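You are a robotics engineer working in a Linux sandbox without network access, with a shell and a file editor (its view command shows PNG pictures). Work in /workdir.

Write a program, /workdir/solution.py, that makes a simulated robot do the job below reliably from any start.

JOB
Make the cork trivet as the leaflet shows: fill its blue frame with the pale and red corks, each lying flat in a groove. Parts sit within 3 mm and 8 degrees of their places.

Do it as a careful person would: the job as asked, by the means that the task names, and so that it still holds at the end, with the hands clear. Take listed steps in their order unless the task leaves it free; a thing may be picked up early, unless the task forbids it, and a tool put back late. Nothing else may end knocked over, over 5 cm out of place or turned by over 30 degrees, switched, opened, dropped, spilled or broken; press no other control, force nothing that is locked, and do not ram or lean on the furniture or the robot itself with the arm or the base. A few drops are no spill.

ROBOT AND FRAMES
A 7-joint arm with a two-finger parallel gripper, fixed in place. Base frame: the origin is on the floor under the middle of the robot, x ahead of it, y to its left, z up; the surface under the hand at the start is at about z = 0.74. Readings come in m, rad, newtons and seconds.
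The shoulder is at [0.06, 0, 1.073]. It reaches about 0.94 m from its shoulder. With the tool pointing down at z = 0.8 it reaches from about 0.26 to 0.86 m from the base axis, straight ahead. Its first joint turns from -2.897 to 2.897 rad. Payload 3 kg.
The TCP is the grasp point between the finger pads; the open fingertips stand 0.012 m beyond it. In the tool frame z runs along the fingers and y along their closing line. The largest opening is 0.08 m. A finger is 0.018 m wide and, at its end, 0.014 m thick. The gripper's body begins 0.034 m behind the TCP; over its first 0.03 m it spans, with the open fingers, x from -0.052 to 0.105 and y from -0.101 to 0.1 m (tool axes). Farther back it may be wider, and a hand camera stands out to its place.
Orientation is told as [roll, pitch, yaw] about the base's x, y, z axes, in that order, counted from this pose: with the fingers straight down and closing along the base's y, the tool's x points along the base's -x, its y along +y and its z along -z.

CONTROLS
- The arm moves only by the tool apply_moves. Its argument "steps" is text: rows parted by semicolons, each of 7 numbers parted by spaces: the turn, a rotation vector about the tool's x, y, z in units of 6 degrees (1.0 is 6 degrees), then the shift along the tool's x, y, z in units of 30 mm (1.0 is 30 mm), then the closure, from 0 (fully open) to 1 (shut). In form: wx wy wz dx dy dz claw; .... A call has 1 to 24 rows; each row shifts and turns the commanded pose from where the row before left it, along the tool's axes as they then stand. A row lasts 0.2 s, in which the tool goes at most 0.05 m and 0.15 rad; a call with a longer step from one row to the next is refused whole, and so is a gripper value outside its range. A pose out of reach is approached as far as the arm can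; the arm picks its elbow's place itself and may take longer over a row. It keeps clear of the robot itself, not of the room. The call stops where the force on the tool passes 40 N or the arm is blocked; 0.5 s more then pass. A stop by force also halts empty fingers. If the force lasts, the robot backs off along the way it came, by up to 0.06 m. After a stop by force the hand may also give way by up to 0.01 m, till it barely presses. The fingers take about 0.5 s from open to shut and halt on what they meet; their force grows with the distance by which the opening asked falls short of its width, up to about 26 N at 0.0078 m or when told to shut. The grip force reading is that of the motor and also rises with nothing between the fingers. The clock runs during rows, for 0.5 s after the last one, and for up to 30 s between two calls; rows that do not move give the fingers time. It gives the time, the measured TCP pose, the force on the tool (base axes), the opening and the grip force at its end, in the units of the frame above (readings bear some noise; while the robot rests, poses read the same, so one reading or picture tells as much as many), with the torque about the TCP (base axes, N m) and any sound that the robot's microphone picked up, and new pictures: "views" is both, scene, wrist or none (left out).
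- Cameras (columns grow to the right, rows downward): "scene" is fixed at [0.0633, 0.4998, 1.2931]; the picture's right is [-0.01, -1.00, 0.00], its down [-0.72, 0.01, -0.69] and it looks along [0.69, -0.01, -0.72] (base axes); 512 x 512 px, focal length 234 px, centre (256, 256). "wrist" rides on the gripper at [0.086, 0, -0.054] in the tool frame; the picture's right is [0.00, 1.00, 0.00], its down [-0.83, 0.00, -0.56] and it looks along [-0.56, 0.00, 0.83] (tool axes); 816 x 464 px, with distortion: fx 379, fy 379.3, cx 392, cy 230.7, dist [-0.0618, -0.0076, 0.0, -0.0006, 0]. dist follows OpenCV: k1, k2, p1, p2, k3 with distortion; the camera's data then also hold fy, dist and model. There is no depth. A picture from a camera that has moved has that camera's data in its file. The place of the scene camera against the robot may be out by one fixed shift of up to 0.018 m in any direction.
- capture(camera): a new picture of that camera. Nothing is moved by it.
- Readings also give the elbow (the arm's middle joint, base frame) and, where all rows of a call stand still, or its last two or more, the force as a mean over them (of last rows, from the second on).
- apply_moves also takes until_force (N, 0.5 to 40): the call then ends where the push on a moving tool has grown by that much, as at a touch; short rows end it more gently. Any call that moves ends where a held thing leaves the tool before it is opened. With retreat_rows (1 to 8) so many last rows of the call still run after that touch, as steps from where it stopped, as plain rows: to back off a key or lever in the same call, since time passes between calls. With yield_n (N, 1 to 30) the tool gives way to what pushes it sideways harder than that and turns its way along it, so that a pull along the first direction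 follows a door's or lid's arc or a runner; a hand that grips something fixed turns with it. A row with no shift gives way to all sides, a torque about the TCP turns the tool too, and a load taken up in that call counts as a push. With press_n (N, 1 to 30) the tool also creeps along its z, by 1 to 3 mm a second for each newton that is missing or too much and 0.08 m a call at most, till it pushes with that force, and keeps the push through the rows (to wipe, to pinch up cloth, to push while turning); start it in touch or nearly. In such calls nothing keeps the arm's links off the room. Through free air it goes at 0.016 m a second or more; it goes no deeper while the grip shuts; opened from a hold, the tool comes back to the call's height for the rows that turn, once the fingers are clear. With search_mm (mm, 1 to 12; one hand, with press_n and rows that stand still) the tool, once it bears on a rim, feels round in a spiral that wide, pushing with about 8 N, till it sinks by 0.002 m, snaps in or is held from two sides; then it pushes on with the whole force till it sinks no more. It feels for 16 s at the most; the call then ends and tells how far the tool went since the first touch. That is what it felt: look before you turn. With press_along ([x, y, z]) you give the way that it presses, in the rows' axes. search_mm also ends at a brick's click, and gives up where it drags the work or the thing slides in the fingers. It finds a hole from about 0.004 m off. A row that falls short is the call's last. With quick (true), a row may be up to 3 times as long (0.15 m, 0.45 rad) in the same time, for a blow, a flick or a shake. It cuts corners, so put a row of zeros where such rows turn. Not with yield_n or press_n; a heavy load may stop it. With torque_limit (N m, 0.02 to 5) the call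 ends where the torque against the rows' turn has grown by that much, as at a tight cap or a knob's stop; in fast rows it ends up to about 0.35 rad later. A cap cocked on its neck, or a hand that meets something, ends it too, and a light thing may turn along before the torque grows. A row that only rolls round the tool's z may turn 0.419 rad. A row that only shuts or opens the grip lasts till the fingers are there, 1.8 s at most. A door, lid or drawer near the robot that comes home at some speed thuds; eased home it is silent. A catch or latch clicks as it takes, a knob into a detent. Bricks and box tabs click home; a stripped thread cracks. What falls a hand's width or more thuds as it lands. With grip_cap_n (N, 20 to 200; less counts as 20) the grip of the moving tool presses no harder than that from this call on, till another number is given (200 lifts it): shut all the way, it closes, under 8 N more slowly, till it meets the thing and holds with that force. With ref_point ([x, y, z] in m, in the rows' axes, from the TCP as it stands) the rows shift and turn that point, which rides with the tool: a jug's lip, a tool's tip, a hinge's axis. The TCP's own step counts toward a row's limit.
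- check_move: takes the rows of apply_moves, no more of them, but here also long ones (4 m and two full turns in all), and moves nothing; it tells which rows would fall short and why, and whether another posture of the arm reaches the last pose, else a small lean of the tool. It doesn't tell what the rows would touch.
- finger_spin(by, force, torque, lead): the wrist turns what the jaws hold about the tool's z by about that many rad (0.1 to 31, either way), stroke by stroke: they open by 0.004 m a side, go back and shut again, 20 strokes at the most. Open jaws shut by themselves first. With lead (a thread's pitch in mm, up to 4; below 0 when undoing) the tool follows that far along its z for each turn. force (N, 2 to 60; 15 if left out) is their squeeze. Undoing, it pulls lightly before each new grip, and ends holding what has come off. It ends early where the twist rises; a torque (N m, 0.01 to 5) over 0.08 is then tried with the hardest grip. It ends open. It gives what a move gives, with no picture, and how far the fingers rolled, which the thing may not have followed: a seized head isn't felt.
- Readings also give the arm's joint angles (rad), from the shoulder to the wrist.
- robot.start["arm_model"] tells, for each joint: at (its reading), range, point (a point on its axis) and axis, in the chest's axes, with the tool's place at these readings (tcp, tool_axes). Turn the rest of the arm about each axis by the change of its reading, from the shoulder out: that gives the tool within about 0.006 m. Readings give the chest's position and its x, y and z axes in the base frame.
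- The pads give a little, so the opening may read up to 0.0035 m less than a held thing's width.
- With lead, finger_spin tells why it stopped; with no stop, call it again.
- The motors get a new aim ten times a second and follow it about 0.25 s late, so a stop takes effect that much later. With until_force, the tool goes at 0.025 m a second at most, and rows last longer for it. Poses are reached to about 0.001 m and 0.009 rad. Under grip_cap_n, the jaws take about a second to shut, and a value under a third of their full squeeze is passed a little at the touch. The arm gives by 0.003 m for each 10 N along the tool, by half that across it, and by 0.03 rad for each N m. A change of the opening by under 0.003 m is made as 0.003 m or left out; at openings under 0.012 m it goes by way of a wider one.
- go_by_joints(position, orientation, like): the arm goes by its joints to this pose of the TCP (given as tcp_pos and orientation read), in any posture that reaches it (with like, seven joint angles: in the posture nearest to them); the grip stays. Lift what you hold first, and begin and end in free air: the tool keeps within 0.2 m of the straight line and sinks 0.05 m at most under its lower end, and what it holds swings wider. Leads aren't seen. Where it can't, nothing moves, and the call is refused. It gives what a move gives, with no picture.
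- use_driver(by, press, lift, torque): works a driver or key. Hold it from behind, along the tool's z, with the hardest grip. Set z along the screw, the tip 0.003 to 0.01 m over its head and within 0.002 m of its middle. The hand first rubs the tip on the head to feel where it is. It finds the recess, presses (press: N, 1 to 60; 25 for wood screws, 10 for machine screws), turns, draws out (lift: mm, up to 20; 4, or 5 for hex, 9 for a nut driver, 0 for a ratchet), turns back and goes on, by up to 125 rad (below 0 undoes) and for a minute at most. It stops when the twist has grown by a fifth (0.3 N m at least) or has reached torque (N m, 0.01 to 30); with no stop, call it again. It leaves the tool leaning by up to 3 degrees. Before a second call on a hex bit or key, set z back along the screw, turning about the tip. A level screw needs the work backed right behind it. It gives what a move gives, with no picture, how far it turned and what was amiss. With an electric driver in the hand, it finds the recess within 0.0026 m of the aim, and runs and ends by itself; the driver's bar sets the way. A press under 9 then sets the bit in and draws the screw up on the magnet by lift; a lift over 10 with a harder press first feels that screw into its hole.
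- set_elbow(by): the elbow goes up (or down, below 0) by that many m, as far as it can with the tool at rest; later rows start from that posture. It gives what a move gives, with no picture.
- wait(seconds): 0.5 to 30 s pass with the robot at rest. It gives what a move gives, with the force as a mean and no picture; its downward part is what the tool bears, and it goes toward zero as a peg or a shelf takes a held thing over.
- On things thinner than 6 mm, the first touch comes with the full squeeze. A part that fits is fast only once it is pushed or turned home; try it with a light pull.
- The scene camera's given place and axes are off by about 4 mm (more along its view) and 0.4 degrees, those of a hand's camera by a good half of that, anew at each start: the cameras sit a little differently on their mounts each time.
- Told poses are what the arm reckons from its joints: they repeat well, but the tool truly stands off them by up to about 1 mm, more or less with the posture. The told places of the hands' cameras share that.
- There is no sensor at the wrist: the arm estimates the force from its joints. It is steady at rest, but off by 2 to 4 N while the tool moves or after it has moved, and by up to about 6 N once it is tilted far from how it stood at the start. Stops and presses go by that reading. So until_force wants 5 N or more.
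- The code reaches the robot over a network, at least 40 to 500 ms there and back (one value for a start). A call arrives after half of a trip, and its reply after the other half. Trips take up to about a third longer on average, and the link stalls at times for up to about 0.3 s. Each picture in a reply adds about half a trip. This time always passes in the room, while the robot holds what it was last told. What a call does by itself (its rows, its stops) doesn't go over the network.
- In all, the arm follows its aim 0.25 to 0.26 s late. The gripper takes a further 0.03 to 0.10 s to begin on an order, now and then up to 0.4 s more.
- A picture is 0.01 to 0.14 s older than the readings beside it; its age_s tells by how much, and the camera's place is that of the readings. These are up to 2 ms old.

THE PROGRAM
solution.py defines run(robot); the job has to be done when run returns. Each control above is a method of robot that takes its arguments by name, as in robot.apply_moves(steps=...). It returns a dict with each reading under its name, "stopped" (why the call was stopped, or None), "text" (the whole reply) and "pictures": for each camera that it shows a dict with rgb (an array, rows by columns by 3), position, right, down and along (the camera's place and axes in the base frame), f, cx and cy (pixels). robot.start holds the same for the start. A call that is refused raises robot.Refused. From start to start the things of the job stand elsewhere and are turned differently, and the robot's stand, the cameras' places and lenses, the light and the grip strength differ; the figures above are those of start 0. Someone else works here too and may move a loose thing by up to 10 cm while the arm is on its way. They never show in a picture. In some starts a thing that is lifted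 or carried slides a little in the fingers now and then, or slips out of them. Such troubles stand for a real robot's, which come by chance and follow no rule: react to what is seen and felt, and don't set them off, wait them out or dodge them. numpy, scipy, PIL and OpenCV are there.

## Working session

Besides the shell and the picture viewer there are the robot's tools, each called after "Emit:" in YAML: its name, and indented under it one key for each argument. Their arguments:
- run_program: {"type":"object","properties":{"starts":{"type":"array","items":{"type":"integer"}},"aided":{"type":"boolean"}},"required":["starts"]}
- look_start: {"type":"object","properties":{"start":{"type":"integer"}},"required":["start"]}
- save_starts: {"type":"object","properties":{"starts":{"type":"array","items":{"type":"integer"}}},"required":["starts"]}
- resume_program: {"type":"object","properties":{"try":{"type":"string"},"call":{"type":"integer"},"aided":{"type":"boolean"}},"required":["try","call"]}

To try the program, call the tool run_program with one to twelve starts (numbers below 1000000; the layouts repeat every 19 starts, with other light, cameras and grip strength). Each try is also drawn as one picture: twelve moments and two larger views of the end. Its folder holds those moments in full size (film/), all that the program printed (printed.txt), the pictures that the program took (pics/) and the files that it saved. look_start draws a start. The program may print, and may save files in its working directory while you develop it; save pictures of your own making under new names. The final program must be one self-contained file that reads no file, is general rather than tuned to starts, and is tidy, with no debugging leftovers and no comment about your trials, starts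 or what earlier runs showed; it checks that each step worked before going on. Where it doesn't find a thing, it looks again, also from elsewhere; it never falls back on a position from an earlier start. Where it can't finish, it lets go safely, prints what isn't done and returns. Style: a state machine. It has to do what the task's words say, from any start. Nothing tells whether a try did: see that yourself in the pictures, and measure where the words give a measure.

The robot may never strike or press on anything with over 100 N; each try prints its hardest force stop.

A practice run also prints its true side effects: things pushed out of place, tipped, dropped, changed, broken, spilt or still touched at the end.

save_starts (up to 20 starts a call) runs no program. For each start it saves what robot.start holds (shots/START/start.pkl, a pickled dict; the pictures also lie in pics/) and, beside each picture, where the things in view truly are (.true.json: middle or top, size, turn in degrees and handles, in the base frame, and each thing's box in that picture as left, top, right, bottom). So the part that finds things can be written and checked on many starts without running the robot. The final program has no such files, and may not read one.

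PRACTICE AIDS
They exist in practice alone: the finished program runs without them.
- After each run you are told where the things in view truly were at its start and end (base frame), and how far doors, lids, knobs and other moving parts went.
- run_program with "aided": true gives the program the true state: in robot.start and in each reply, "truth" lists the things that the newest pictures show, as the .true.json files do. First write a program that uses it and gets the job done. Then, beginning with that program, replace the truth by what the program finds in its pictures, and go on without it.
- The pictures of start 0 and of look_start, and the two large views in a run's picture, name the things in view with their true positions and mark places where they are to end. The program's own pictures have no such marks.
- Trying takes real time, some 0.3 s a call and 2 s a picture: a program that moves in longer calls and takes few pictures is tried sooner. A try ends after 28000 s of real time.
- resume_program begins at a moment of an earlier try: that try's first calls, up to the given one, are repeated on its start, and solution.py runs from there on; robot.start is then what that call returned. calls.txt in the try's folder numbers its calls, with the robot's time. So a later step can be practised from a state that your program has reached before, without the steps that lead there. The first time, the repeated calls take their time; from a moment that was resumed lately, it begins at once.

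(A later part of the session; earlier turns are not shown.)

```bash
cd /workdir; cat src/80_job*
```

```text
# ------------------------------------------------------------------------------------ the job

class Stuck(Exception):
    """The job cannot go on."""


class Interrupted(Exception):
    """A move was stopped or found no way, or a cork left the fingers."""


class Job:
    """The state machine.  Each state is a method that returns the next state.

    find_frame -> find_leaflet -> measure -> choose
    choose -> approach -> grasp -> carry -> aim -> lay -> check -> choose
    choose -> search | roll | shove | inspect -> choose, and at last choose -> finish
    grasp | carry | aim | lay -> put_aside -> choose;  any interrupted state -> recover
    """
    MAX_VISITS = 60

    def __init__(self, robot):
        self.robot = robot
        self.arm = Arm(robot)
        self.camera = HandCamera(robot.start)
        self.dice = np.random.default_rng(0)
        self.shots, self.frame, self.leaflet, self.scene = [], None, None, None
        self.visits = Counter()  # of each state, since the last cork was seated
        self.most_filled = 0
        self.failed_grips, self.used_spots, self.given_up = [], [], []
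        self.groove = self.cork = self.grip = self.held = self.lay_pose = self.stroke = None
        self.to_groove = False  # the cork being fetched goes straight into the groove
        self.in_doubt = False  # the frame needs a look before the work goes on
        self.inspected = False  # nothing was laid since the frame's last inspection

    def run(self):
        state = self.find_frame
        try:
            while state is not None:
                self.visits[state.__name__] += 1
                DEBUG("state", state.__name__)
                if self.visits[state.__name__] > self.MAX_VISITS:
                    raise Stuck(f"no progress in the state {state.__name__}")
                try:
                    state = state()
                except Interrupted as trouble:
                    DEBUG("INTERRUPTED", trouble)
                    state = self.recover
        except (Stuck, self.robot.Refused) as trouble:
            print(f"Giving up: {trouble}.")
            self.let_go()
        self.report()

    # Moving

    def go(self, path, **options):
        if not self.arm.move(path, **options):
            raise Interrupted(self.arm.reply["stopped"])

    def travel(self, goal, via=(), look=True):
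        path = self.scene.route(self.arm.pose(), goal, via)
        if path is None:
            raise Interrupted("no clear way")
        self.go(path, look=look, step=0.02 if self.holding() else 0.04)

    def holding(self):
        return self.arm.opening == 0 and self.arm.gap() > 0.012

    def let_go(self):
        """Set a held cork down where the hand is, and draw the hand back."""
        arm = self.arm
        if self.holding():
            pose = arm.pose()
            arm.move([replace(pose, position=at_height(pose.position, TIP_BEYOND_TCP + 0.008))], feel=True)
            arm.set_opening(arm.gap() + GRIP_PLAY)
        if arm.pose().position[2] < TABLE_Z + 0.1:
            arm.move([arm.pose().backed(HOVER)])

    def report(self):
        if self.scene is None:
            print("Not done: the frame and the leaflet were not found, and no cork is laid.")
            return
        missing = [f"a {groove.colour} cork of step {groove.step}" for groove in self.scene.grooves if not groove.filled]
        print("Not done: " + ", ".join(missing) + "." if missing else "All corks lie in their grooves.")

    # Looking

    def viewpoint(self, target, yaw, height, back):
        """The pose that puts the camera `height` over the table and `back` short of the target."""
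        pose = self.arm.unwound(Pose(target, yaw).placing(self.camera.offset, at_height(target, height) - back * heading(yaw)))
        for _ in range(30):
            if np.linalg.norm(self.arm.wrist(pose)[0] - self.arm.shoulder) < self.arm.stretch - 0.02:
                break
            pose = pose.shifted(-0.01 * heading(self.arm.bearing(pose.position)))
        return pose

    def shot_from(self, pose):
        """A picture from a pose high over the table."""
        if not self.arm.move([pose], look=True):
            self.arm.look()
        return self.arm.reply

    def shots_from(self, poses):
        """Pictures from those of the poses to which there is a clear way."""
        self.arm.opening = FULL_OPENING
        for pose in poses:
            if self.scene.allows(pose) and self.scene.route(self.arm.pose(), pose):
                self.travel(pose)
                yield self.arm.reply

    def view(self, reply=None):
        view = self.camera.view(reply or self.arm.reply)
        self.scene.leaflet.hide_in(view)
        return view

    def table_view(self, reply=None):
        """A view in which the frame and the corks on it are hidden."""
        scene = self.scene
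        body = scene.frame.to_world(box_corners([-FRAME_HALF, -FRAME_HALF, 0], [FRAME_HALF, FRAME_HALF, FRAME_HEIGHT]))
        return self.view(reply).without([body, *(cork.hull() for cork in scene.seated() + scene.astray())])

    def lies_apart(self, cork, views):
        """Whether a cork is too far from the frame to lean on it, or all views show it lying clear."""
        distance = self.scene.frame.distance(cork.centre)
        shares = (cover_share(view, cork, colour_mask(view, cork.colour)) for view in views)
        return distance > 0.05 or (distance > 0.025 and all(share is None or share > 0.85 for share in shares))

    def note_corks(self, reply=None):
        """Take over what a picture shows of the corks on the table."""
        scene, astray, view = self.scene, self.scene.astray(), self.table_view(reply)
        masks = {colour: colour_mask(view, colour) for colour in (PALE, RED)}
        for cork in scene.loose[:]:
            share = cover_share(view, cork, masks[cork.colour])
            if share is not None and np.linalg.norm(cork.centre - view.origin) < 0.5:
                if share < 0.35:
                    scene.loose.remove(cork)
                elif share < 0.85:
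                    cork.trust = 0.0
        for cork in find_corks(view, lambda points: (scene.table.inside(points) > 0) & (scene.frame.distance(points) > 0)):
            rivals = [other for other in scene.loose if cork.overlaps(other)]
            if all(cork.trust > 0.75 * other.trust and other not in astray for other in rivals):
                scene.loose = [other for other in scene.loose if other not in rivals] + [cork]

    def note_grooves(self, views):
        """Take over which grooves are filled, and which corks are propped up in theirs."""
        scene = self.scene
        for groove in scene.grooves:
            seated = groove.cork(scene.frame)
            others = [other.cork(scene.frame) for other in scene.grooves if other.filled and other is not groove]
            cork, agrees = fit_seat(views, seated, others)
            DEBUG("groove", scene.grooves.index(groove), groove.filled, round(agrees, 2), round(1000 * cork.height(), 1), round(np.degrees(cork.slope()), 1), shows_empty(views, seated))
            if agrees > 0.55:
                groove.filled = not cork.propped()
                if cork.propped():
                    scene.loose.append(cork)
            elif shows_empty(views, seated):
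                groove.filled = False

    def note_strays(self, views):
        """Take over the corks on and next to the frame that lie in no groove of theirs."""
        scene, block = self.scene, Block(views, self.scene.frame, self.scene.table)
        for colour in (PALE, RED):
            for _ in range(4):
                known = scene.seated() + scene.loose
                some_missing = sum(cork.colour == colour for cork in known) < sum(groove.colour == colour for groove in scene.grooves)
                cork, score = block.further_cork(colour, known)
                DEBUG("stray", colour, some_missing, round(score, 2), cork and (cork.centre.round(4), round(np.degrees(cork.slope()))))
                if score < (0.08 if some_missing else 0.3) or cork.height() < 0.008:
                    break
                scene.loose.append(cork if cork.raised() else lying_cork(colour, cork.centre, yaw_of(cork.axis)))

    def cork_again(self, cork):
        """A cork as the last picture shows it; None if it is not there."""
        scene = self.scene
        if cork in scene.astray():
            fitted = refit_cork(self.view(), cork, 0.0015 * np.eye(3), [0.08 * UP, 0.05 * np.cross(UP, cork.axis)])
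            scene.loose[scene.loose.index(cork)], self.in_doubt = fitted or cork, fitted is None
            return fitted
        self.note_corks()
        return min((other for other in scene.loose if other.colour == cork.colour and other.overlaps(cork)),
                   key=lambda other: np.linalg.norm(other.centre - cork.centre), default=None)

    def frame_behind(self, cork):
        """The frame as the last picture shows it behind a cork, and whether that is at its known place."""
        known, view = self.scene.frame, self.view().without([cork.hull(0.001)])
        bare = view.without(other.hull(0.001) for other in self.scene.seated())
        frame = fit_frame([bare], known, (8, 4, 2), slack=0.002)
        DEBUG("frame", (1000 * (frame.centre - known.centre)).round(1), round(np.degrees(frame.yaw - known.yaw), 2), has_moved(bare, frame))
        if has_moved(bare, frame):
            frame = seek_frame([view], known) if has_moved(bare, known) else known
        return frame, frame.offset(known) < 0.004

    # Choosing

    def best_grip(self, grips, target=None):
        """The cheapest of the grips; with a target, one that can lay its cork there."""
        def cost(grip):
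            way = np.linalg.norm(grip.cork.centre - target.centre) if target else 0.0
            return grip.cost + way + sum(grip.resembles(failed) for failed in self.failed_grips)

        return next((grip for grip in sorted(grips, key=cost) if not target or self.scene.ways_to_lay(grip.held(), target)), None)

    def clearing(self, corks):
        """The state that gets one of the corks to a better place, or a cork that is in its way; or None."""
        scene, self.to_groove = self.scene, False
        neighbours = [other for other in scene.loose if any(np.linalg.norm(other.centre - cork.centre) < 0.13 for cork in corks)
                      and all(np.linalg.norm(other.centre - spot) > 0.03 for spot in self.used_spots)]
        for some, leaning in ((corks, False), (corks, True), (neighbours, False), (neighbours, True)):
            self.grip = self.best_grip(grip for cork in some for grip in scene.grips(cork, leaning))
            if self.grip:
                return self.approach
        for cork in corks if self.visits["roll"] < 16 else ():
            self.cork, self.stroke = cork, scene.best_rolling_stroke(cork, self.dice)
            if self.stroke:
                return self.roll
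        return self.shoving(corks)

    def shoving(self, corks):
        """The state that shoves one of the corks, another way after each two tries; or None."""
        strokes = [stroke for cork in corks for stroke in self.scene.shoves(cork)]
        if not strokes or self.visits["shove"] >= 8:
            return None
        self.stroke = strokes[self.visits["shove"] // 2 % len(strokes)]
        return self.shove

    # States

    def find_frame(self):
        """Look where the pictures suggest the frame, and failing that along an arc round the robot."""
        arm, tries = self.arm, self.visits["find_frame"] - 1
        start = arm.pose()
        arm.opening, self.camera.correction = FULL_OPENING, np.zeros(6)
        pictures = (self.robot.capture(camera="scene") if tries else self.robot.start)["pictures"].values()
        spots = sorted((spot for picture in pictures for spot in spot_frames(View(picture), start.position, 0.7)), key=lambda spot: spot[0])
        home = arm.bearing(measured_pose(self.robot.start)[0])
        places = [frame.centre for _, frame in spots[:3]] + [at_height(0.55 * heading(home + turn), 0) for turn in (0, 0.6, -0.6)]
        arm.move([Pose(at_height(start.position, 0.32), start.yaw)])
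        for place in places[tries // 2:]:
            shot = self.shot_from(self.viewpoint(place, arm.bearing(place), 0.36, 0.17))
            spots = spot_frames(self.camera.view(shot), place, 0.3)
            if spots and np.linalg.norm(spots[0][1].centre - place) > 0.06:
                place = spots[0][1].centre
                shot = self.shot_from(self.viewpoint(place, arm.bearing(place), 0.36, 0.17))
                spots = spot_frames(self.camera.view(shot), place, 0.3)
            DEBUG("spots", [round(spot[0], 3) for spot in spots])
            if spots and spots[0][0] < 0.09:
                self.camera.balance(shot, spots[0][1])
                self.shots, self.frame = [shot], fit_frame([self.camera.view(shot)], spots[0][1], (14, 5))
                return self.find_leaflet
        if tries >= 3:
            raise Stuck("the frame is not to be seen")
        return self.find_frame

    def find_leaflet(self):
        yaw = self.arm.bearing(self.frame.centre)
        for left, height in ((-0.08, 0.31), (0.08, 0.33), (0.0, 0.42), (-0.14, 0.38)):
            target = self.frame.centre + left * heading(yaw + np.pi / 2)
            self.shots.append(self.shot_from(self.viewpoint(target, yaw, height, 0.16)))
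            self.leaflet = find_leaflet([self.camera.view(shot) for shot in self.shots], self.frame)
            if self.leaflet is not None:
                return self.measure
        return self.find_frame

    def measure(self):
        """Calibrate the hand camera on the empty frame, and map the table and the corks."""
        centre, yaw = self.frame.centre, self.leaflet.yaw
        aside = 0.27 * heading(yaw + np.pi / 2)
        right, first, middle, second, left = (self.shot_from(self.viewpoint(*place)) for place in (
            (centre - aside, yaw, 0.35, 0.17), (centre, yaw - 1.2, 0.24, 0.11), (centre, yaw, 0.20, 0.11),
            (centre, yaw + 1.2, 0.24, 0.11), (centre + aside, yaw, 0.35, 0.17)))
        frame, error = self.camera.calibrate([*self.shots[:2], first, middle, second], self.frame)
        DEBUG("calibration", error)
        if error > 0.6 + 0.2 * self.visits["measure"]:
            return self.find_frame
        leaflet = find_leaflet([self.camera.view(shot) for shot in (*self.shots[:2], right, middle, left)], frame) or self.leaflet
        views = [self.camera.view(shot) for shot in (*self.shots[:2], right, first, middle, second, left)]
        for view in views:
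            leaflet.hide_in(view)
        table = find_table(views, frame, leaflet)
        if table is None:
            return self.find_frame
        if heading(frame.yaw + np.pi / 2) @ heading(table.yaw) < 0:
            frame = frame.shifted([0, 0, np.pi])
        self.scene = Scene(self.arm, frame, leaflet, table)
        for shot in (self.shots[0], right, left):
            self.note_corks(shot)
        DEBUG("corks", Counter(cork.colour for cork in self.scene.loose))
        return self.choose

    def choose(self):
        """Clear the frame of strays, else take a cork for the next groove."""
        scene = self.scene
        filled = len(scene.seated())
        if filled > self.most_filled:
            self.most_filled, self.visits = filled, Counter()
        self.groove = next((groove for groove in scene.grooves if not groove.filled and groove not in self.given_up), None)
        if self.in_doubt or (self.groove is None and not self.inspected):
            return self.inspect
        astray = scene.astray()
        if astray:
            propped = scene.propped() if self.visits["shove"] < 2 else []
            state = self.shoving(propped) or self.clearing([max(astray, key=Cork.height)]) or self.clearing(astray)
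            if state:
                return state
        if self.groove is None:
            return self.finish
        target = self.groove.cork(scene.frame)
        corks = [cork for cork in scene.loose if cork.colour == target.colour and cork not in astray]
        if not any(target.overlaps(cork) for cork in astray):
            self.grip, self.to_groove = self.best_grip((grip for cork in corks for grip in scene.grips(cork)), target), True
            state = self.approach if self.grip else self.clearing(corks)
            if state:
                return state
            if self.visits["search"] < 3:
                return self.search
        self.given_up.append(self.groove)
        return self.choose

    def search(self):
        """Look over the table for corks, from more places each time."""
        scene, table, rounds = self.scene, self.scene.table, self.visits["search"]
        foot, middle = table.to_local(scene.leaflet.foot)
        places = [[(0.0, left, 0.0, 0.33) for left in (-0.27, 0.0, 0.27)],
                  [(foot, middle - 0.3, -0.3, 0.24), (-0.05, -0.4, 0.0, 0.24), (-0.05, -0.15, 0.0, 0.22),
                   (-0.05, 0.15, 0.0, 0.22), (-0.05, 0.4, 0.0, 0.24), (foot, middle + 0.3, 0.3, 0.24)],
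                  [(foot, middle + 0.28, -0.7, 0.22), (0.02, 0.15, -1.2, 0.2), (0.02, 0.3, 1.2, 0.24),
                   (0.02, -0.15, 1.2, 0.2), (0.02, -0.3, -1.2, 0.24), (foot, middle - 0.28, 0.7, 0.22)]][rounds - 1]
        known = len(scene.loose)
        for shot in self.shots_from(self.viewpoint(table.to_world(back, left), table.yaw + turn, height, 0.16)
                                    for back, left, turn, height in places):
            self.note_corks(shot)
            if len(scene.loose) > known:
                self.visits["search"] = 0
                return self.choose
        self.in_doubt = rounds < 3
        return self.choose

    def approach(self):
        """Hover over the cork, and see that it still lies there."""
        scene, planned = self.scene, self.grip
        self.failed_grips.append(planned)
        self.arm.opening = planned.opening()
        self.travel(planned.pose.backed(HOVER))
        cork = self.cork_again(planned.cork)
        if cork is None:
            DEBUG("GONE", planned.cork.centre.round(4))
            return self.choose
        self.grip = planned.following(cork)
        moved = np.linalg.norm(cork.centre - planned.cork.centre) + 0.03 * abs(self.grip.pose.yaw - planned.pose.yaw)
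        leeway = scene.leeway(self.grip.way_in(), planned.opening(), scene.small_things([cork]))
        DEBUG("grip", planned.kind, cork.colour, cork.centre.round(4), np.degrees(self.grip.pose.angles()).round(), "moved", (1000 * (cork.centre - planned.cork.centre)).round(1), round(cork.trust, 1), round(1000 * leeway, 1))
        if moved > 0.012 or leeway < -0.001:
            self.failed_grips.pop()
            return self.choose
        return self.grasp

    def grasp(self):
        """Go down, shut the fingers, see from their gap that they hold the cork, and lift it."""
        grip, arm = self.grip, self.arm
        self.go([grip.pose.backed(HOVER - 0.015)])
        self.go([grip.pose], feel=True)
        arm.set_opening(0.0)
        DEBUG("gap", arm.gap())
        if not self.holding():
            raise Interrupted("the fingers missed the cork")
        self.in_doubt = grip.cork in self.scene.astray()
        self.scene.loose.remove(grip.cork)
        self.held = grip.held()
        self.to_groove &= abs(arm.gap() + 0.001 - GRIP_WIDTH[grip.kind]) < 0.003
        loosened = grip.pose.backed(0.012)
        height = self.held.carried(loosened.axes(), loosened.position).height()
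        self.go([loosened, loosened.shifted(UP * max(CARRY_HEIGHT - height, 0.015))], step=0.015)
        self.failed_grips.pop()
        return self.carry if self.to_groove else self.put_aside

    def carry(self):
        """Bring the cork over its groove, turning it before it gets over the frame."""
        scene = self.scene
        target = self.groove.cork(scene.frame)
        ways = scene.ways_to_lay(self.held, target)
        if not ways:
            return self.put_aside
        self.lay_pose = ways[0]
        goal = self.lay_pose.shifted(UP * (CARRY_HEIGHT - target.height()))
        line = np.linspace(self.arm.pose().position, goal.position, 60)
        entry = line[max(np.argmax(scene.frame.distance(line) < 0.035) - 1, 0)]
        self.travel(goal, via=[replace(goal, position=entry)])
        return self.aim

    def aim(self):
        """See how the cork sits in the fingers and where the frame stands, and line the two up."""
        scene, (tcp, axes) = self.scene, measured_pose(self.arm.reply)
        if not self.holding():
            raise Interrupted("the cork is gone")
        expected = self.held.carried(axes, tcp)
        cork = refit_cork(self.camera.view(self.arm.reply), expected, (axes * [0.002, 0.001, 0.003]).T, [0.06 * axes[:, 1]])
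        DEBUG("aim", cork and ((1000 * (cork.centre - expected.centre) @ axes).round(1), round(np.degrees(cork.slope()), 1)))
        frame, in_place = self.frame_behind(cork or expected)
        if self.visits["aim"] > 3 and self.inspected:
            cork, frame = cork or expected, frame if in_place else scene.frame
        elif cork is None or not in_place:
            scene.frame, self.in_doubt = frame, True
            return self.put_aside
        self.held = cork.carried(axes.T, -axes.T @ tcp)
        ways = scene.ways_to_lay(self.held, self.groove.cork(frame))
        ways = [pose for pose in ways if abs(pose.yaw - self.lay_pose.yaw) < 0.3]
        if not ways:
            return self.put_aside
        self.lay_pose = min(ways, key=lambda pose: abs(pose.angles() - self.lay_pose.angles()).sum())
        return self.lay

    def lay(self):
        """Lower the cork as far as the fingers may go and let go, unless it meets something on the way."""
        arm, width, hover = self.arm, GRIP_WIDTH[self.grip.kind], self.arm.pose()
        release = self.scene.lowest_release(self.lay_pose, width)
        arm.move([release.shifted(UP * max(hover.position[2] - release.position[2] - 0.004, 0.003)), release], feel=True)
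        short = measured_pose(arm.reply)[0][2] - release.position[2]
        DEBUG("lay", self.groove.step, arm.reply["stopped"], round(1000 * (release.position - self.lay_pose.position)[2], 1), (1000 * (measured_pose(arm.reply)[0] - release.position)).round(1))
        if not self.holding():
            raise Interrupted("the cork is gone")
        if short > 0.007:
            self.go([hover], look=True, step=0.015)
            self.in_doubt = self.visits["lay"] % 2 == 0
            return self.put_aside if self.in_doubt else self.aim
        self.inspected = False
        arm.set_opening(width + RELEASE_PLAY)
        self.go([release.shifted(UP * 0.04)], look=True)
        return self.check

    def check(self):
        """See that the cork lies flat in its groove; in doubt, have the frame inspected."""
        frame, in_place = self.frame_behind(self.groove.cork(self.scene.frame))
        cork, agrees = fit_seat([self.view()], self.groove.cork(frame), self.scene.seated())
        DEBUG("check", round(agrees, 2), round(1000 * cork.height(), 1), round(np.degrees(cork.slope()), 1))
        self.groove.filled = in_place and agrees > 0.7 and not cork.propped() and cork.height() < DIVIDER_HEIGHT + 0.004
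        self.in_doubt = not self.groove.filled
        return self.choose

    def put_aside(self):
        """Set the held cork down on a free spot of the table."""
        scene, arm = self.scene, self.arm
        now, opening = arm.pose(), min(arm.gap() + 0.012, FULL_OPENING)
        things = scene.small_things()
        height = self.held.carried(now.axes(), now.position).height()
        rest = CORK_RADIUS + 0.001 + CORK_LENGTH / 2 * abs((now.axes() @ self.held.axis)[2])
        for spot, turn in itertools.product(scene.free_spots(now.position), np.radians([0, 30, -30, 60, -60, 90, -90])):
            pose = arm.unwound(replace(now, yaw=now.yaw + turn).placing(self.held.centre, at_height(spot, rest)))
            pose = pose.shifted(UP * max(0.003 - scene.finger_room(pose, opening, things[:0]), 0))
            above = pose.shifted(UP * (max(height, CARRY_HEIGHT) - rest))
            if (all(scene.allows(p, 0.015) and scene.finger_room(p, opening, things) > 0.0025 for p in (pose, pose.backed(HOVER)))
                    and scene.route(now, above)):
                self.travel(above, look=False)
                arm.move([pose], feel=True)
                self.in_doubt |= measured_pose(arm.reply)[0][2] > pose.position[2] + 0.007
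                arm.set_opening(opening)
                self.used_spots.append(spot)
                scene.loose.append(lying_cork(self.held.colour, spot, yaw_of(pose.axes() @ self.held.axis)))
                self.go([pose.backed(HOVER)], look=True)
                self.note_corks()
                return self.choose
        raise Stuck("there is no free spot for the cork in hand")

    def roll(self):
        """Roll a cork that no grip gets at, by a light stroke over its top."""
        self.arm.opening = FULL_OPENING
        self.travel(self.stroke[0])
        cork = self.cork_again(self.cork)
        if cork is not None and np.linalg.norm(cork.centre - self.cork.centre) < 0.003:
            stroke = [pose.shifted(cork.centre - self.cork.centre) for pose in self.stroke]
            DEBUG("roll", cork.centre.round(4), np.degrees(stroke[0].angles()).round(), round(1000 * self.scene.leeway(stroke, FULL_OPENING, self.scene.small_things([cork])), 1))
            self.go(stroke[1:3], step=0.01)
            self.go(stroke[3:], step=0.01)
            self.go([stroke[-1].backed(0.04)], look=True)
            self.scene.loose.remove(cork)
            self.note_corks()
        return self.choose

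    def shove(self):
        """Push a cork a little way with the shut fingertips."""
        start, end = self.stroke
        self.arm.set_opening(0.0)
        self.travel(start.backed(0.04), look=False)
        self.in_doubt = True
        self.go([start], feel=True)
        self.arm.move([end], feel=True)
        self.go([self.arm.pose().backed(HOVER)], look=True)
        self.note_corks()
        return self.choose

    def recover(self):
        """After a stop or a lost cork: get the hand clear and empty, and have the frame looked at."""
        arm, self.in_doubt = self.arm, True
        if self.holding():
            arm.move([arm.pose().shifted(UP * 0.015)], step=0.015)
        if self.holding():
            return self.put_aside
        if arm.pose().position[2] < TABLE_Z + 0.1:
            arm.move([arm.pose().backed(0.04)])
        arm.set_opening(FULL_OPENING)
        self.note_corks(arm.look())
        return self.choose

    def inspect(self):
        """Look at the frame from three sides, and take over where it stands and what lies in and on it."""
        scene = self.scene
        turns = (-1.2, 0.0, 1.2) if self.arm.pose().yaw < scene.table.yaw else (1.2, 0.0, -1.2)
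        shots = list(self.shots_from(self.viewpoint(scene.frame.centre, scene.table.yaw + turn, 0.20, 0.13) for turn in turns))
        if len(shots) < 3:
            shots += self.shots_from(self.viewpoint(scene.frame.centre, scene.table.yaw + turn, 0.25, 0.19) for turn in (-0.7, 0.7))
        if not shots:
            raise Interrupted("no clear way")
        views = [self.view(shot) for shot in shots]
        frame = seek_frame(views, scene.frame)
        DEBUG("inspect", len(shots), (1000 * (frame.centre - scene.frame.centre)).round(1), round(np.degrees(frame.yaw - scene.frame.yaw), 2))
        offset, scene.frame = frame.offset(scene.frame), frame
        if offset > 0.01 and self.visits["inspect"] % 4:
            return self.inspect
        scene.loose = [cork for cork in scene.loose if frame.distance(cork.centre) > 0.025]
        self.note_grooves(views)
        for shot in shots:
            self.note_corks(shot)
        table_views = [self.table_view(shot) for shot in shots]
        scene.loose = [cork for cork in scene.loose if cork in scene.propped() or self.lies_apart(cork, table_views)]
        self.note_strays(views)
        self.in_doubt, self.inspected = False, True
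        return self.choose

    def finish(self):
        self.travel(self.viewpoint(self.scene.frame.centre, self.scene.table.yaw, 0.32, 0.2), look=False)
        return None


def run(robot):
    Job(robot).run()
```

```bash
cd /workdir; cat src/60_arm*; cat dev/wrap.py dev/build.sh dev/deploy.sh dev/faults2.py; ls runs/017_start28 runs/017_start28/pics | tail -30
```

```text
# ------------------------------------------------------------------------------------ the arm

@dataclass
class Pose:
    """A pose of the tool.  With yaw zero the camera looks along the base's x; pitch leans the
    fingers away from the camera and roll tilts their closing line.  Yaw counts whole turns."""
    position: np.ndarray
    yaw: float
    roll: float = 0.0
    pitch: float = 0.0

    def axes(self):
        return Rotation.from_euler("ZXY", [self.yaw, self.roll, -self.pitch]).as_matrix() @ FINGERS_DOWN

    def angles(self):
        return np.array([self.yaw, self.roll, self.pitch])

    def shifted(self, shift):
        return replace(self, position=self.position + shift)

    def backed(self, distance):
        return self.shifted(-distance * self.axes()[:, 2])

    def placing(self, tool_point, place):
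        """The pose, turned like this one, that brings a point given in tool axes to `place`."""
        return replace(self, position=place - self.axes() @ tool_point)

    def steps_to(self, other, length, angle):
        """Evenly spaced poses that lead to `other`, at most that far apart."""
        shift, turn = other.position - self.position, other.angles() - self.angles()
        count = int(max(1, np.ceil(np.linalg.norm(shift) / length), np.ceil(abs(turn).sum() / angle)))
        return [Pose(self.position + shift * k / count, *(self.angles() + turn * k / count)) for k in range(1, count + 1)]


class Arm:
    """Moves the tool through poses, and knows what it can reach."""
    ROW_SHIFT, ROW_TURN, MAX_ROWS = 0.03, np.radians(6), 24
    TOUCH_FORCE = 8.0

    def __init__(self, robot):
        self.robot, self.reply = robot, robot.start
        self.aim = measured_pose(self.reply)
        self.opening = self.reply["finger_gap"]
        model = self.reply["arm_model"]
        shoulder, elbow, wrist = (np.array(model["point"][k]) for k in (1, 3, 5))
        to_tool = np.array(model["tcp"]) - wrist
        self.shoulder = shoulder + self.reply["chest position"]
        self.stretch = np.linalg.norm(elbow - shoulder) + np.linalg.norm(wrist - elbow) - 0.006
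        self.wrist_behind = to_tool @ model["axis"][6]
        self.wrist_aside = np.linalg.norm(np.cross(to_tool, model["axis"][6]))
        self.twist_range = -np.array(model["range"][6])[::-1] + np.radians([9, -9])

    def gap(self):
        return self.reply["finger_gap"]

    def bearing(self, position):
        return yaw_of(position - self.shoulder)

    def pose(self):
        position, axes = self.aim
        yaw, roll, pitch = Rotation.from_matrix(axes @ FINGERS_DOWN).as_euler("ZXY")
        expected = self.bearing(position) - self.reply["joint angles"][6]
        return Pose(position, expected + wrap(yaw - expected), roll, -pitch)

    def unwound(self, pose):
        """The same pose, with its yaw in the turn that the last joint can make."""
        middle = self.bearing(pose.position) + self.twist_range.mean()
        return replace(pose, yaw=middle + wrap(pose.yaw - middle))

    def eased(self, pose):
        """The pose, turned back as far as the last joint needs."""
        twist = self.wrist(pose)[1]
        return replace(pose, yaw=pose.yaw + np.clip(twist, *(self.twist_range + [0.1, -0.1])) - twist)

    def wrist(self, pose):
        """Where the wrist stands, and how far the last joint is turned."""
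        axes = pose.axes()
        behind = pose.position - self.wrist_behind * axes[:, 2]
        x, y, _ = (self.shoulder - behind) @ axes
        roughly = pose.yaw - self.bearing(pose.position)
        return behind + self.wrist_aside * axes @ unit(np.array([x, y, 0])), roughly + wrap(np.arctan2(y, x) - roughly)

    def spare_reach(self, pose):
        """How far a pose lies within the arm's reach; the last joint's range counts 0.1 m a radian."""
        wrist, twist = self.wrist(pose)
        span = np.linalg.norm(wrist - self.shoulder)
        return min(span - 0.25, self.stretch - span, 0.1 * (twist - self.twist_range[0]), 0.1 * (self.twist_range[1] - twist))

    def row(self, turn=(0, 0, 0), shift=(0, 0, 0)):
        values = [*np.divide(turn, self.ROW_TURN), *np.divide(shift, self.ROW_SHIFT), 1 - self.opening / FULL_OPENING]
        return " ".join(f"{value:.5f}" for value in values)

    def send(self, rows, goal, **options):
        """Run rows that lead to `goal`; tells whether the tool got there."""
        self.reply = self.robot.apply_moves(steps="; ".join(rows), **options)
        position, axes = measured_pose(self.reply)
        shift, turn = position - goal[0], Rotation.from_matrix(axes @ goal[1].T).as_rotvec()
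        arrived = not self.reply["stopped"] and np.linalg.norm(shift) < 0.004 and np.linalg.norm(turn) < 0.03
        trust = 0.2 if arrived else 1.0
        self.aim = goal[0] + trust * shift, Rotation.from_rotvec(trust * turn).as_matrix() @ goal[1]
        return arrived

    def move(self, path, look=False, feel=False, step=0.035):
        """Follow the poses; `look` ends with a picture, `feel` goes slowly and stops at a touch."""
        poses = [self.pose()]
        for pose in path:
            poses += poses[-1].steps_to(pose, 0.005 if feel else step, 0.13)
        poses = poses[1:] + poses[-1:]
        for first in range(0, len(poses), self.MAX_ROWS):
            rows, (position, axes) = [], self.aim
            for pose in poses[first:first + self.MAX_ROWS]:
                rows.append(self.row(Rotation.from_matrix(axes.T @ pose.axes()).as_rotvec(), (pose.position - position) @ axes))
                position, axes = pose.position, pose.axes()
            options = {"until_force": self.TOUCH_FORCE} if feel else {}
            if look and first + self.MAX_ROWS >= len(poses):
                options["views"] = "wrist"
            if not self.send(rows, (position, axes), **options):
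                return False
        return True

    def set_opening(self, opening):
        self.opening = float(np.clip(opening, 0, FULL_OPENING))
        self.send([self.row()] * 2, self.aim)

    def look(self):
        self.send([self.row()], self.aim, views="wrist")
        return self.reply




# ---- DEV LOGGING (not part of the final program)
_real_run = run


def run(robot):
    import pickle, traceback, builtins, time
    log = []

    def pack(r):
        r = dict(r)
        r["pictures"] = {k: {**p, "rgb": cv2.imencode(".png", p["rgb"], [cv2.IMWRITE_PNG_COMPRESSION, 1])[1]} for k, p in r.get("pictures", {}).items()}
        return r

    class Proxy:
        Refused = robot.Refused
        start = robot.start

        def __getattr__(self, name):
            def call(**kw):
                r = getattr(robot, name)(**kw)
                log.append((name, kw, pack(r)))
                return r
            return call
    log.append(("start", {}, pack(robot.start)))
    lines = []
    global print, DEBUG
    DEBUG = print = lambda *a: lines.append(f"[{len(log) - 1}] " + " ".join(str(x) for x in a))
    import signal, warnings
    warnings.simplefilter("error", RuntimeWarning)

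    def watchdog(*a):
        raise TimeoutError("watchdog")
    try:
        signal.signal(signal.SIGVTALRM, watchdog)
        signal.setitimer(signal.ITIMER_VIRTUAL, 260, 5)
        _real_run(Proxy())
    except Exception:
        lines.append(traceback.format_exc())
    signal.setitimer(signal.ITIMER_VIRTUAL, 0)
    pickle.dump(log, open("log.pkl", "wb"))
    open("trace.txt", "w").write("\n".join(lines) + "\n")
    builtins.print(lines[-1][-300:] if lines else "", "| calls", len(log) - 1, "cpu", round(time.process_time()))
#!/bin/bash
# dev/sol.py keeps the DEBUG lines, dev/final.py has none
cd /workdir && cat src/[0-9]*.py > dev/sol.py && grep -v '^ *DEBUG(' dev/sol.py | sed 's/except Interrupted as trouble:/except Interrupted:/' > dev/final.py && printf '\n\ndef DEBUG(*a):\n    pass\n' >> dev/sol.py
#!/bin/bash
cd /workdir && dev/build.sh && cat dev/sol.py ${1:+dev/$1} dev/wrap.py > solution.py && python3 -c "import ast;ast.parse(open('solution.py').read())" && wc -l solution.py


# ---- DEV: deliberate faults
MODE = "drop"


class Faulty(Job):
    def __init__(self, robot):
        super().__init__(robot)
        self.rng = np.random.default_rng(int(robot.start["pictures"]["wrist"]["rgb"].sum()))
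        self.done = set()

    def once(self, what, chance):
        key = (what, id(self.groove))
        if what not in MODE or key in self.done:
            return False
        self.done.add(key)
        return self.rng.random() < chance

    def approach(self):
        if self.to_groove and self.once("cork", 0.25):
            old = self.grip.cork
            new = lying_cork(old.colour, old.centre + self.rng.uniform(0.01, 0.1) * heading(self.rng.uniform(0, 6.3)), self.rng.uniform(0, 3))
            if self.scene.frame.distance(new.centre) > 0.03 and self.scene.table.inside(new.centre) > 0.03:
                i = self.scene.loose.index(old)
                self.scene.loose[i] = new
                grip = self.best_grip(self.scene.grips(new))
                if grip:
                    self.grip = grip
                    DEBUG("FAULT cork", (new.centre - old.centre).round(3))
                else:
                    self.scene.loose[i] = old
        return super().approach()

    def carry(self):
        scene, arm = self.scene, self.arm
        if self.once("frame", 0.15):
            old = scene.frame
            scene.frame = old.shifted([*(self.rng.uniform(0.003, 0.1) * heading(scene.table.yaw + self.rng.choice([-1, 1]) * self.rng.uniform(1.5, 2.2)))[:2], self.rng.uniform(-.4, .4) * self.rng.integers(2)])
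            DEBUG("FAULT frame", (scene.frame.centre - old.centre).round(3), round(np.degrees(scene.frame.yaw - old.yaw)))
        if self.once("drop", 0.35):
            target = self.groove.cork(scene.frame)
            ways = scene.ways_to_lay(self.held, target)
            goal = ways[0].shifted(UP * (CARRY_HEIGHT - target.height()))
            poses = arm.pose().steps_to(goal, 0.02, 0.13)
            k = int(self.rng.uniform(0.45, 1.0) * len(poses))
            if scene.route(arm.pose(), goal) == [goal] and 0 < k < 24:
                rows, (position, axes) = [], arm.aim
                for n, pose in enumerate(poses[:k + 1]):
                    if n >= k - 1:
                        arm.opening = GRIP_WIDTH[self.grip.kind] + 0.008
                    rows.append(arm.row(Rotation.from_matrix(axes.T @ pose.axes()).as_rotvec(), (pose.position - position) @ axes))
                    position, axes = pose.position, pose.axes()
                arm.send(rows, (position, axes))
                arm.set_opening(0.0)
                DEBUG("FAULT drop", position.round(3), round(1000 * scene.frame.distance(position)))
                raise Interrupted("dropped")
        return super().carry()

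    def lay(self):
        if self.once("shift", 0.35):
            shift = self.rng.choice([-1, 1]) * self.rng.uniform(0.003, 0.006)
            self.lay_pose = self.lay_pose.shifted(self.groove.cork(self.scene.frame).axis * shift)
            DEBUG("FAULT shift", self.scene.grooves.index(self.groove), self.grip.kind, round(shift * 1000, 1))
            arm, width, hover = self.arm, GRIP_WIDTH[self.grip.kind], self.arm.pose()
            release = self.scene.lowest_release(self.lay_pose, width)
            arm.move([release.shifted(UP * max(hover.position[2] - release.position[2] - 0.004, 0.003)), release], feel=True)
            self.inspected = False
            arm.set_opening(width + RELEASE_PLAY)
            self.go([release.shifted(UP * 0.04)], look=True)
            return self.check
        return super().lay()


def run(robot):
    Faulty(robot).run()
260_wrist.json
260_wrist.png
263_wrist.json
263_wrist.png
264_wrist.json
264_wrist.png
267_wrist.json
267_wrist.png
268_wrist.json
268_wrist.png
274_wrist.json
274_wrist.png
277_wrist.json
277_wrist.png
278_wrist.json
278_wrist.png
282_wrist.json
282_wrist.png
283_wrist.json
283_wrist.png
287_wrist.json
287_wrist.png
288_wrist.json
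288_wrist.png
292_wrist.json
292_wrist.png
293_wrist.json
293_wrist.png
297_wrist.json
297_wrist.png
```

```bash
cd /workdir; cat dev/logs.py | head -60; python3 dev/logs.py show 017_start28 "[235,238,242,246,247,250]" 3; grep -n "FAULT\|state roll\|roll \[" runs/017_start28/trace.txt; cat runs/017_start28/printed.txt | tail
```

```text
import sys; sys.path.insert(0,'/workdir/dev')
from geo import *
import glob
def rundir(x):
    return x if '/' in x else sorted(glob.glob(f'/workdir/runs/{x}*'))[0]
def loadlog(x): return pickle.load(open(rundir(x)+'/log.pkl','rb'))
def unpack(r):
    r=dict(r);r['pictures']={k:{**p,'rgb':cv2.imdecode(p['rgb'],1)} for k,p in r['pictures'].items()};return r
def pic(L,i,flip=True):
    im=unpack(L[i][2])['pictures']['wrist']['rgb'][...,::-1]
    im=np.ascontiguousarray(im[::-1,::-1] if flip else im)
    cv2.putText(im,str(i),(5,25),0,.8,(0,255,255),2);return im
def show(x,idx,n=2,scale=1,out='/workdir/my/a.png'):
    L=loadlog(x);im=tile([pic(L,i) for i in idx],n)
    cv2.imwrite(out,cv2.resize(im,None,fx=scale,fy=scale,interpolation=cv2.INTER_AREA))
def calls(x,a=0,b=None):
    L=loadlog(x)
    for i,(n,kw,r) in list(enumerate(L))[a:b]:
        print(i,r['time_s'],len(kw.get('steps','').split(';')),'F' if 'until_force' in kw else '','P' if r['pictures'] else '',np.round(r['tcp_pos'],4).tolist(),np.round(r['orientation'],2).tolist(),'gap',r['finger_gap'],r['grasp_force'],r['ft_force'],r['stopped'] or '',[l for l in r['text'].split('\n') if 'sound' in l or 'heard' in l] or '')
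if __name__=='__main__':
    if sys.argv[1]=='show': show(sys.argv[2],eval(sys.argv[3]),*map(eval,sys.argv[4:]))
    if sys.argv[1]=='calls': calls(sys.argv[2],*map(int,sys.argv[3:]))
13:[15] FAULT drop [0.577 0.414 0.807] -18
59:[37] FAULT drop [0.563 0.363 0.807] -55
191:[107] FAULT drop [0.656 0.252 0.807] 46
279:[156] FAULT drop [0.63  0.258 0.807] 28
353:[196] FAULT drop [0.465 0.348 0.807] -18
403:[221] state roll
404:[222] roll [0.8886 0.2177 0.751 ] [ 18. -12.  29.] 10.5
420:[234] state roll
421:[235] roll [0.5624 0.4979 0.751 ] [45.  7. 29.] 6.1
423:[238] state roll
424:[239] roll [0.5597 0.4881 0.751 ] [46.  9. 29.] 10.5
426:[242] state roll
427:[243] roll [0.557  0.4779 0.751 ] [44. 11. 24.] 11.9
429:[246] state roll
430:[247] roll [0.5521 0.4648 0.751 ] [44. 10. 10.] 9.5
    return umr_maximum(a, axis, None, out, keepdims, initial, where)
  File "solution.py", line 1955, in watchdog
    raise TimeoutError("watchdog")
TimeoutError: watchdog
 | calls 250 cpu 261
```

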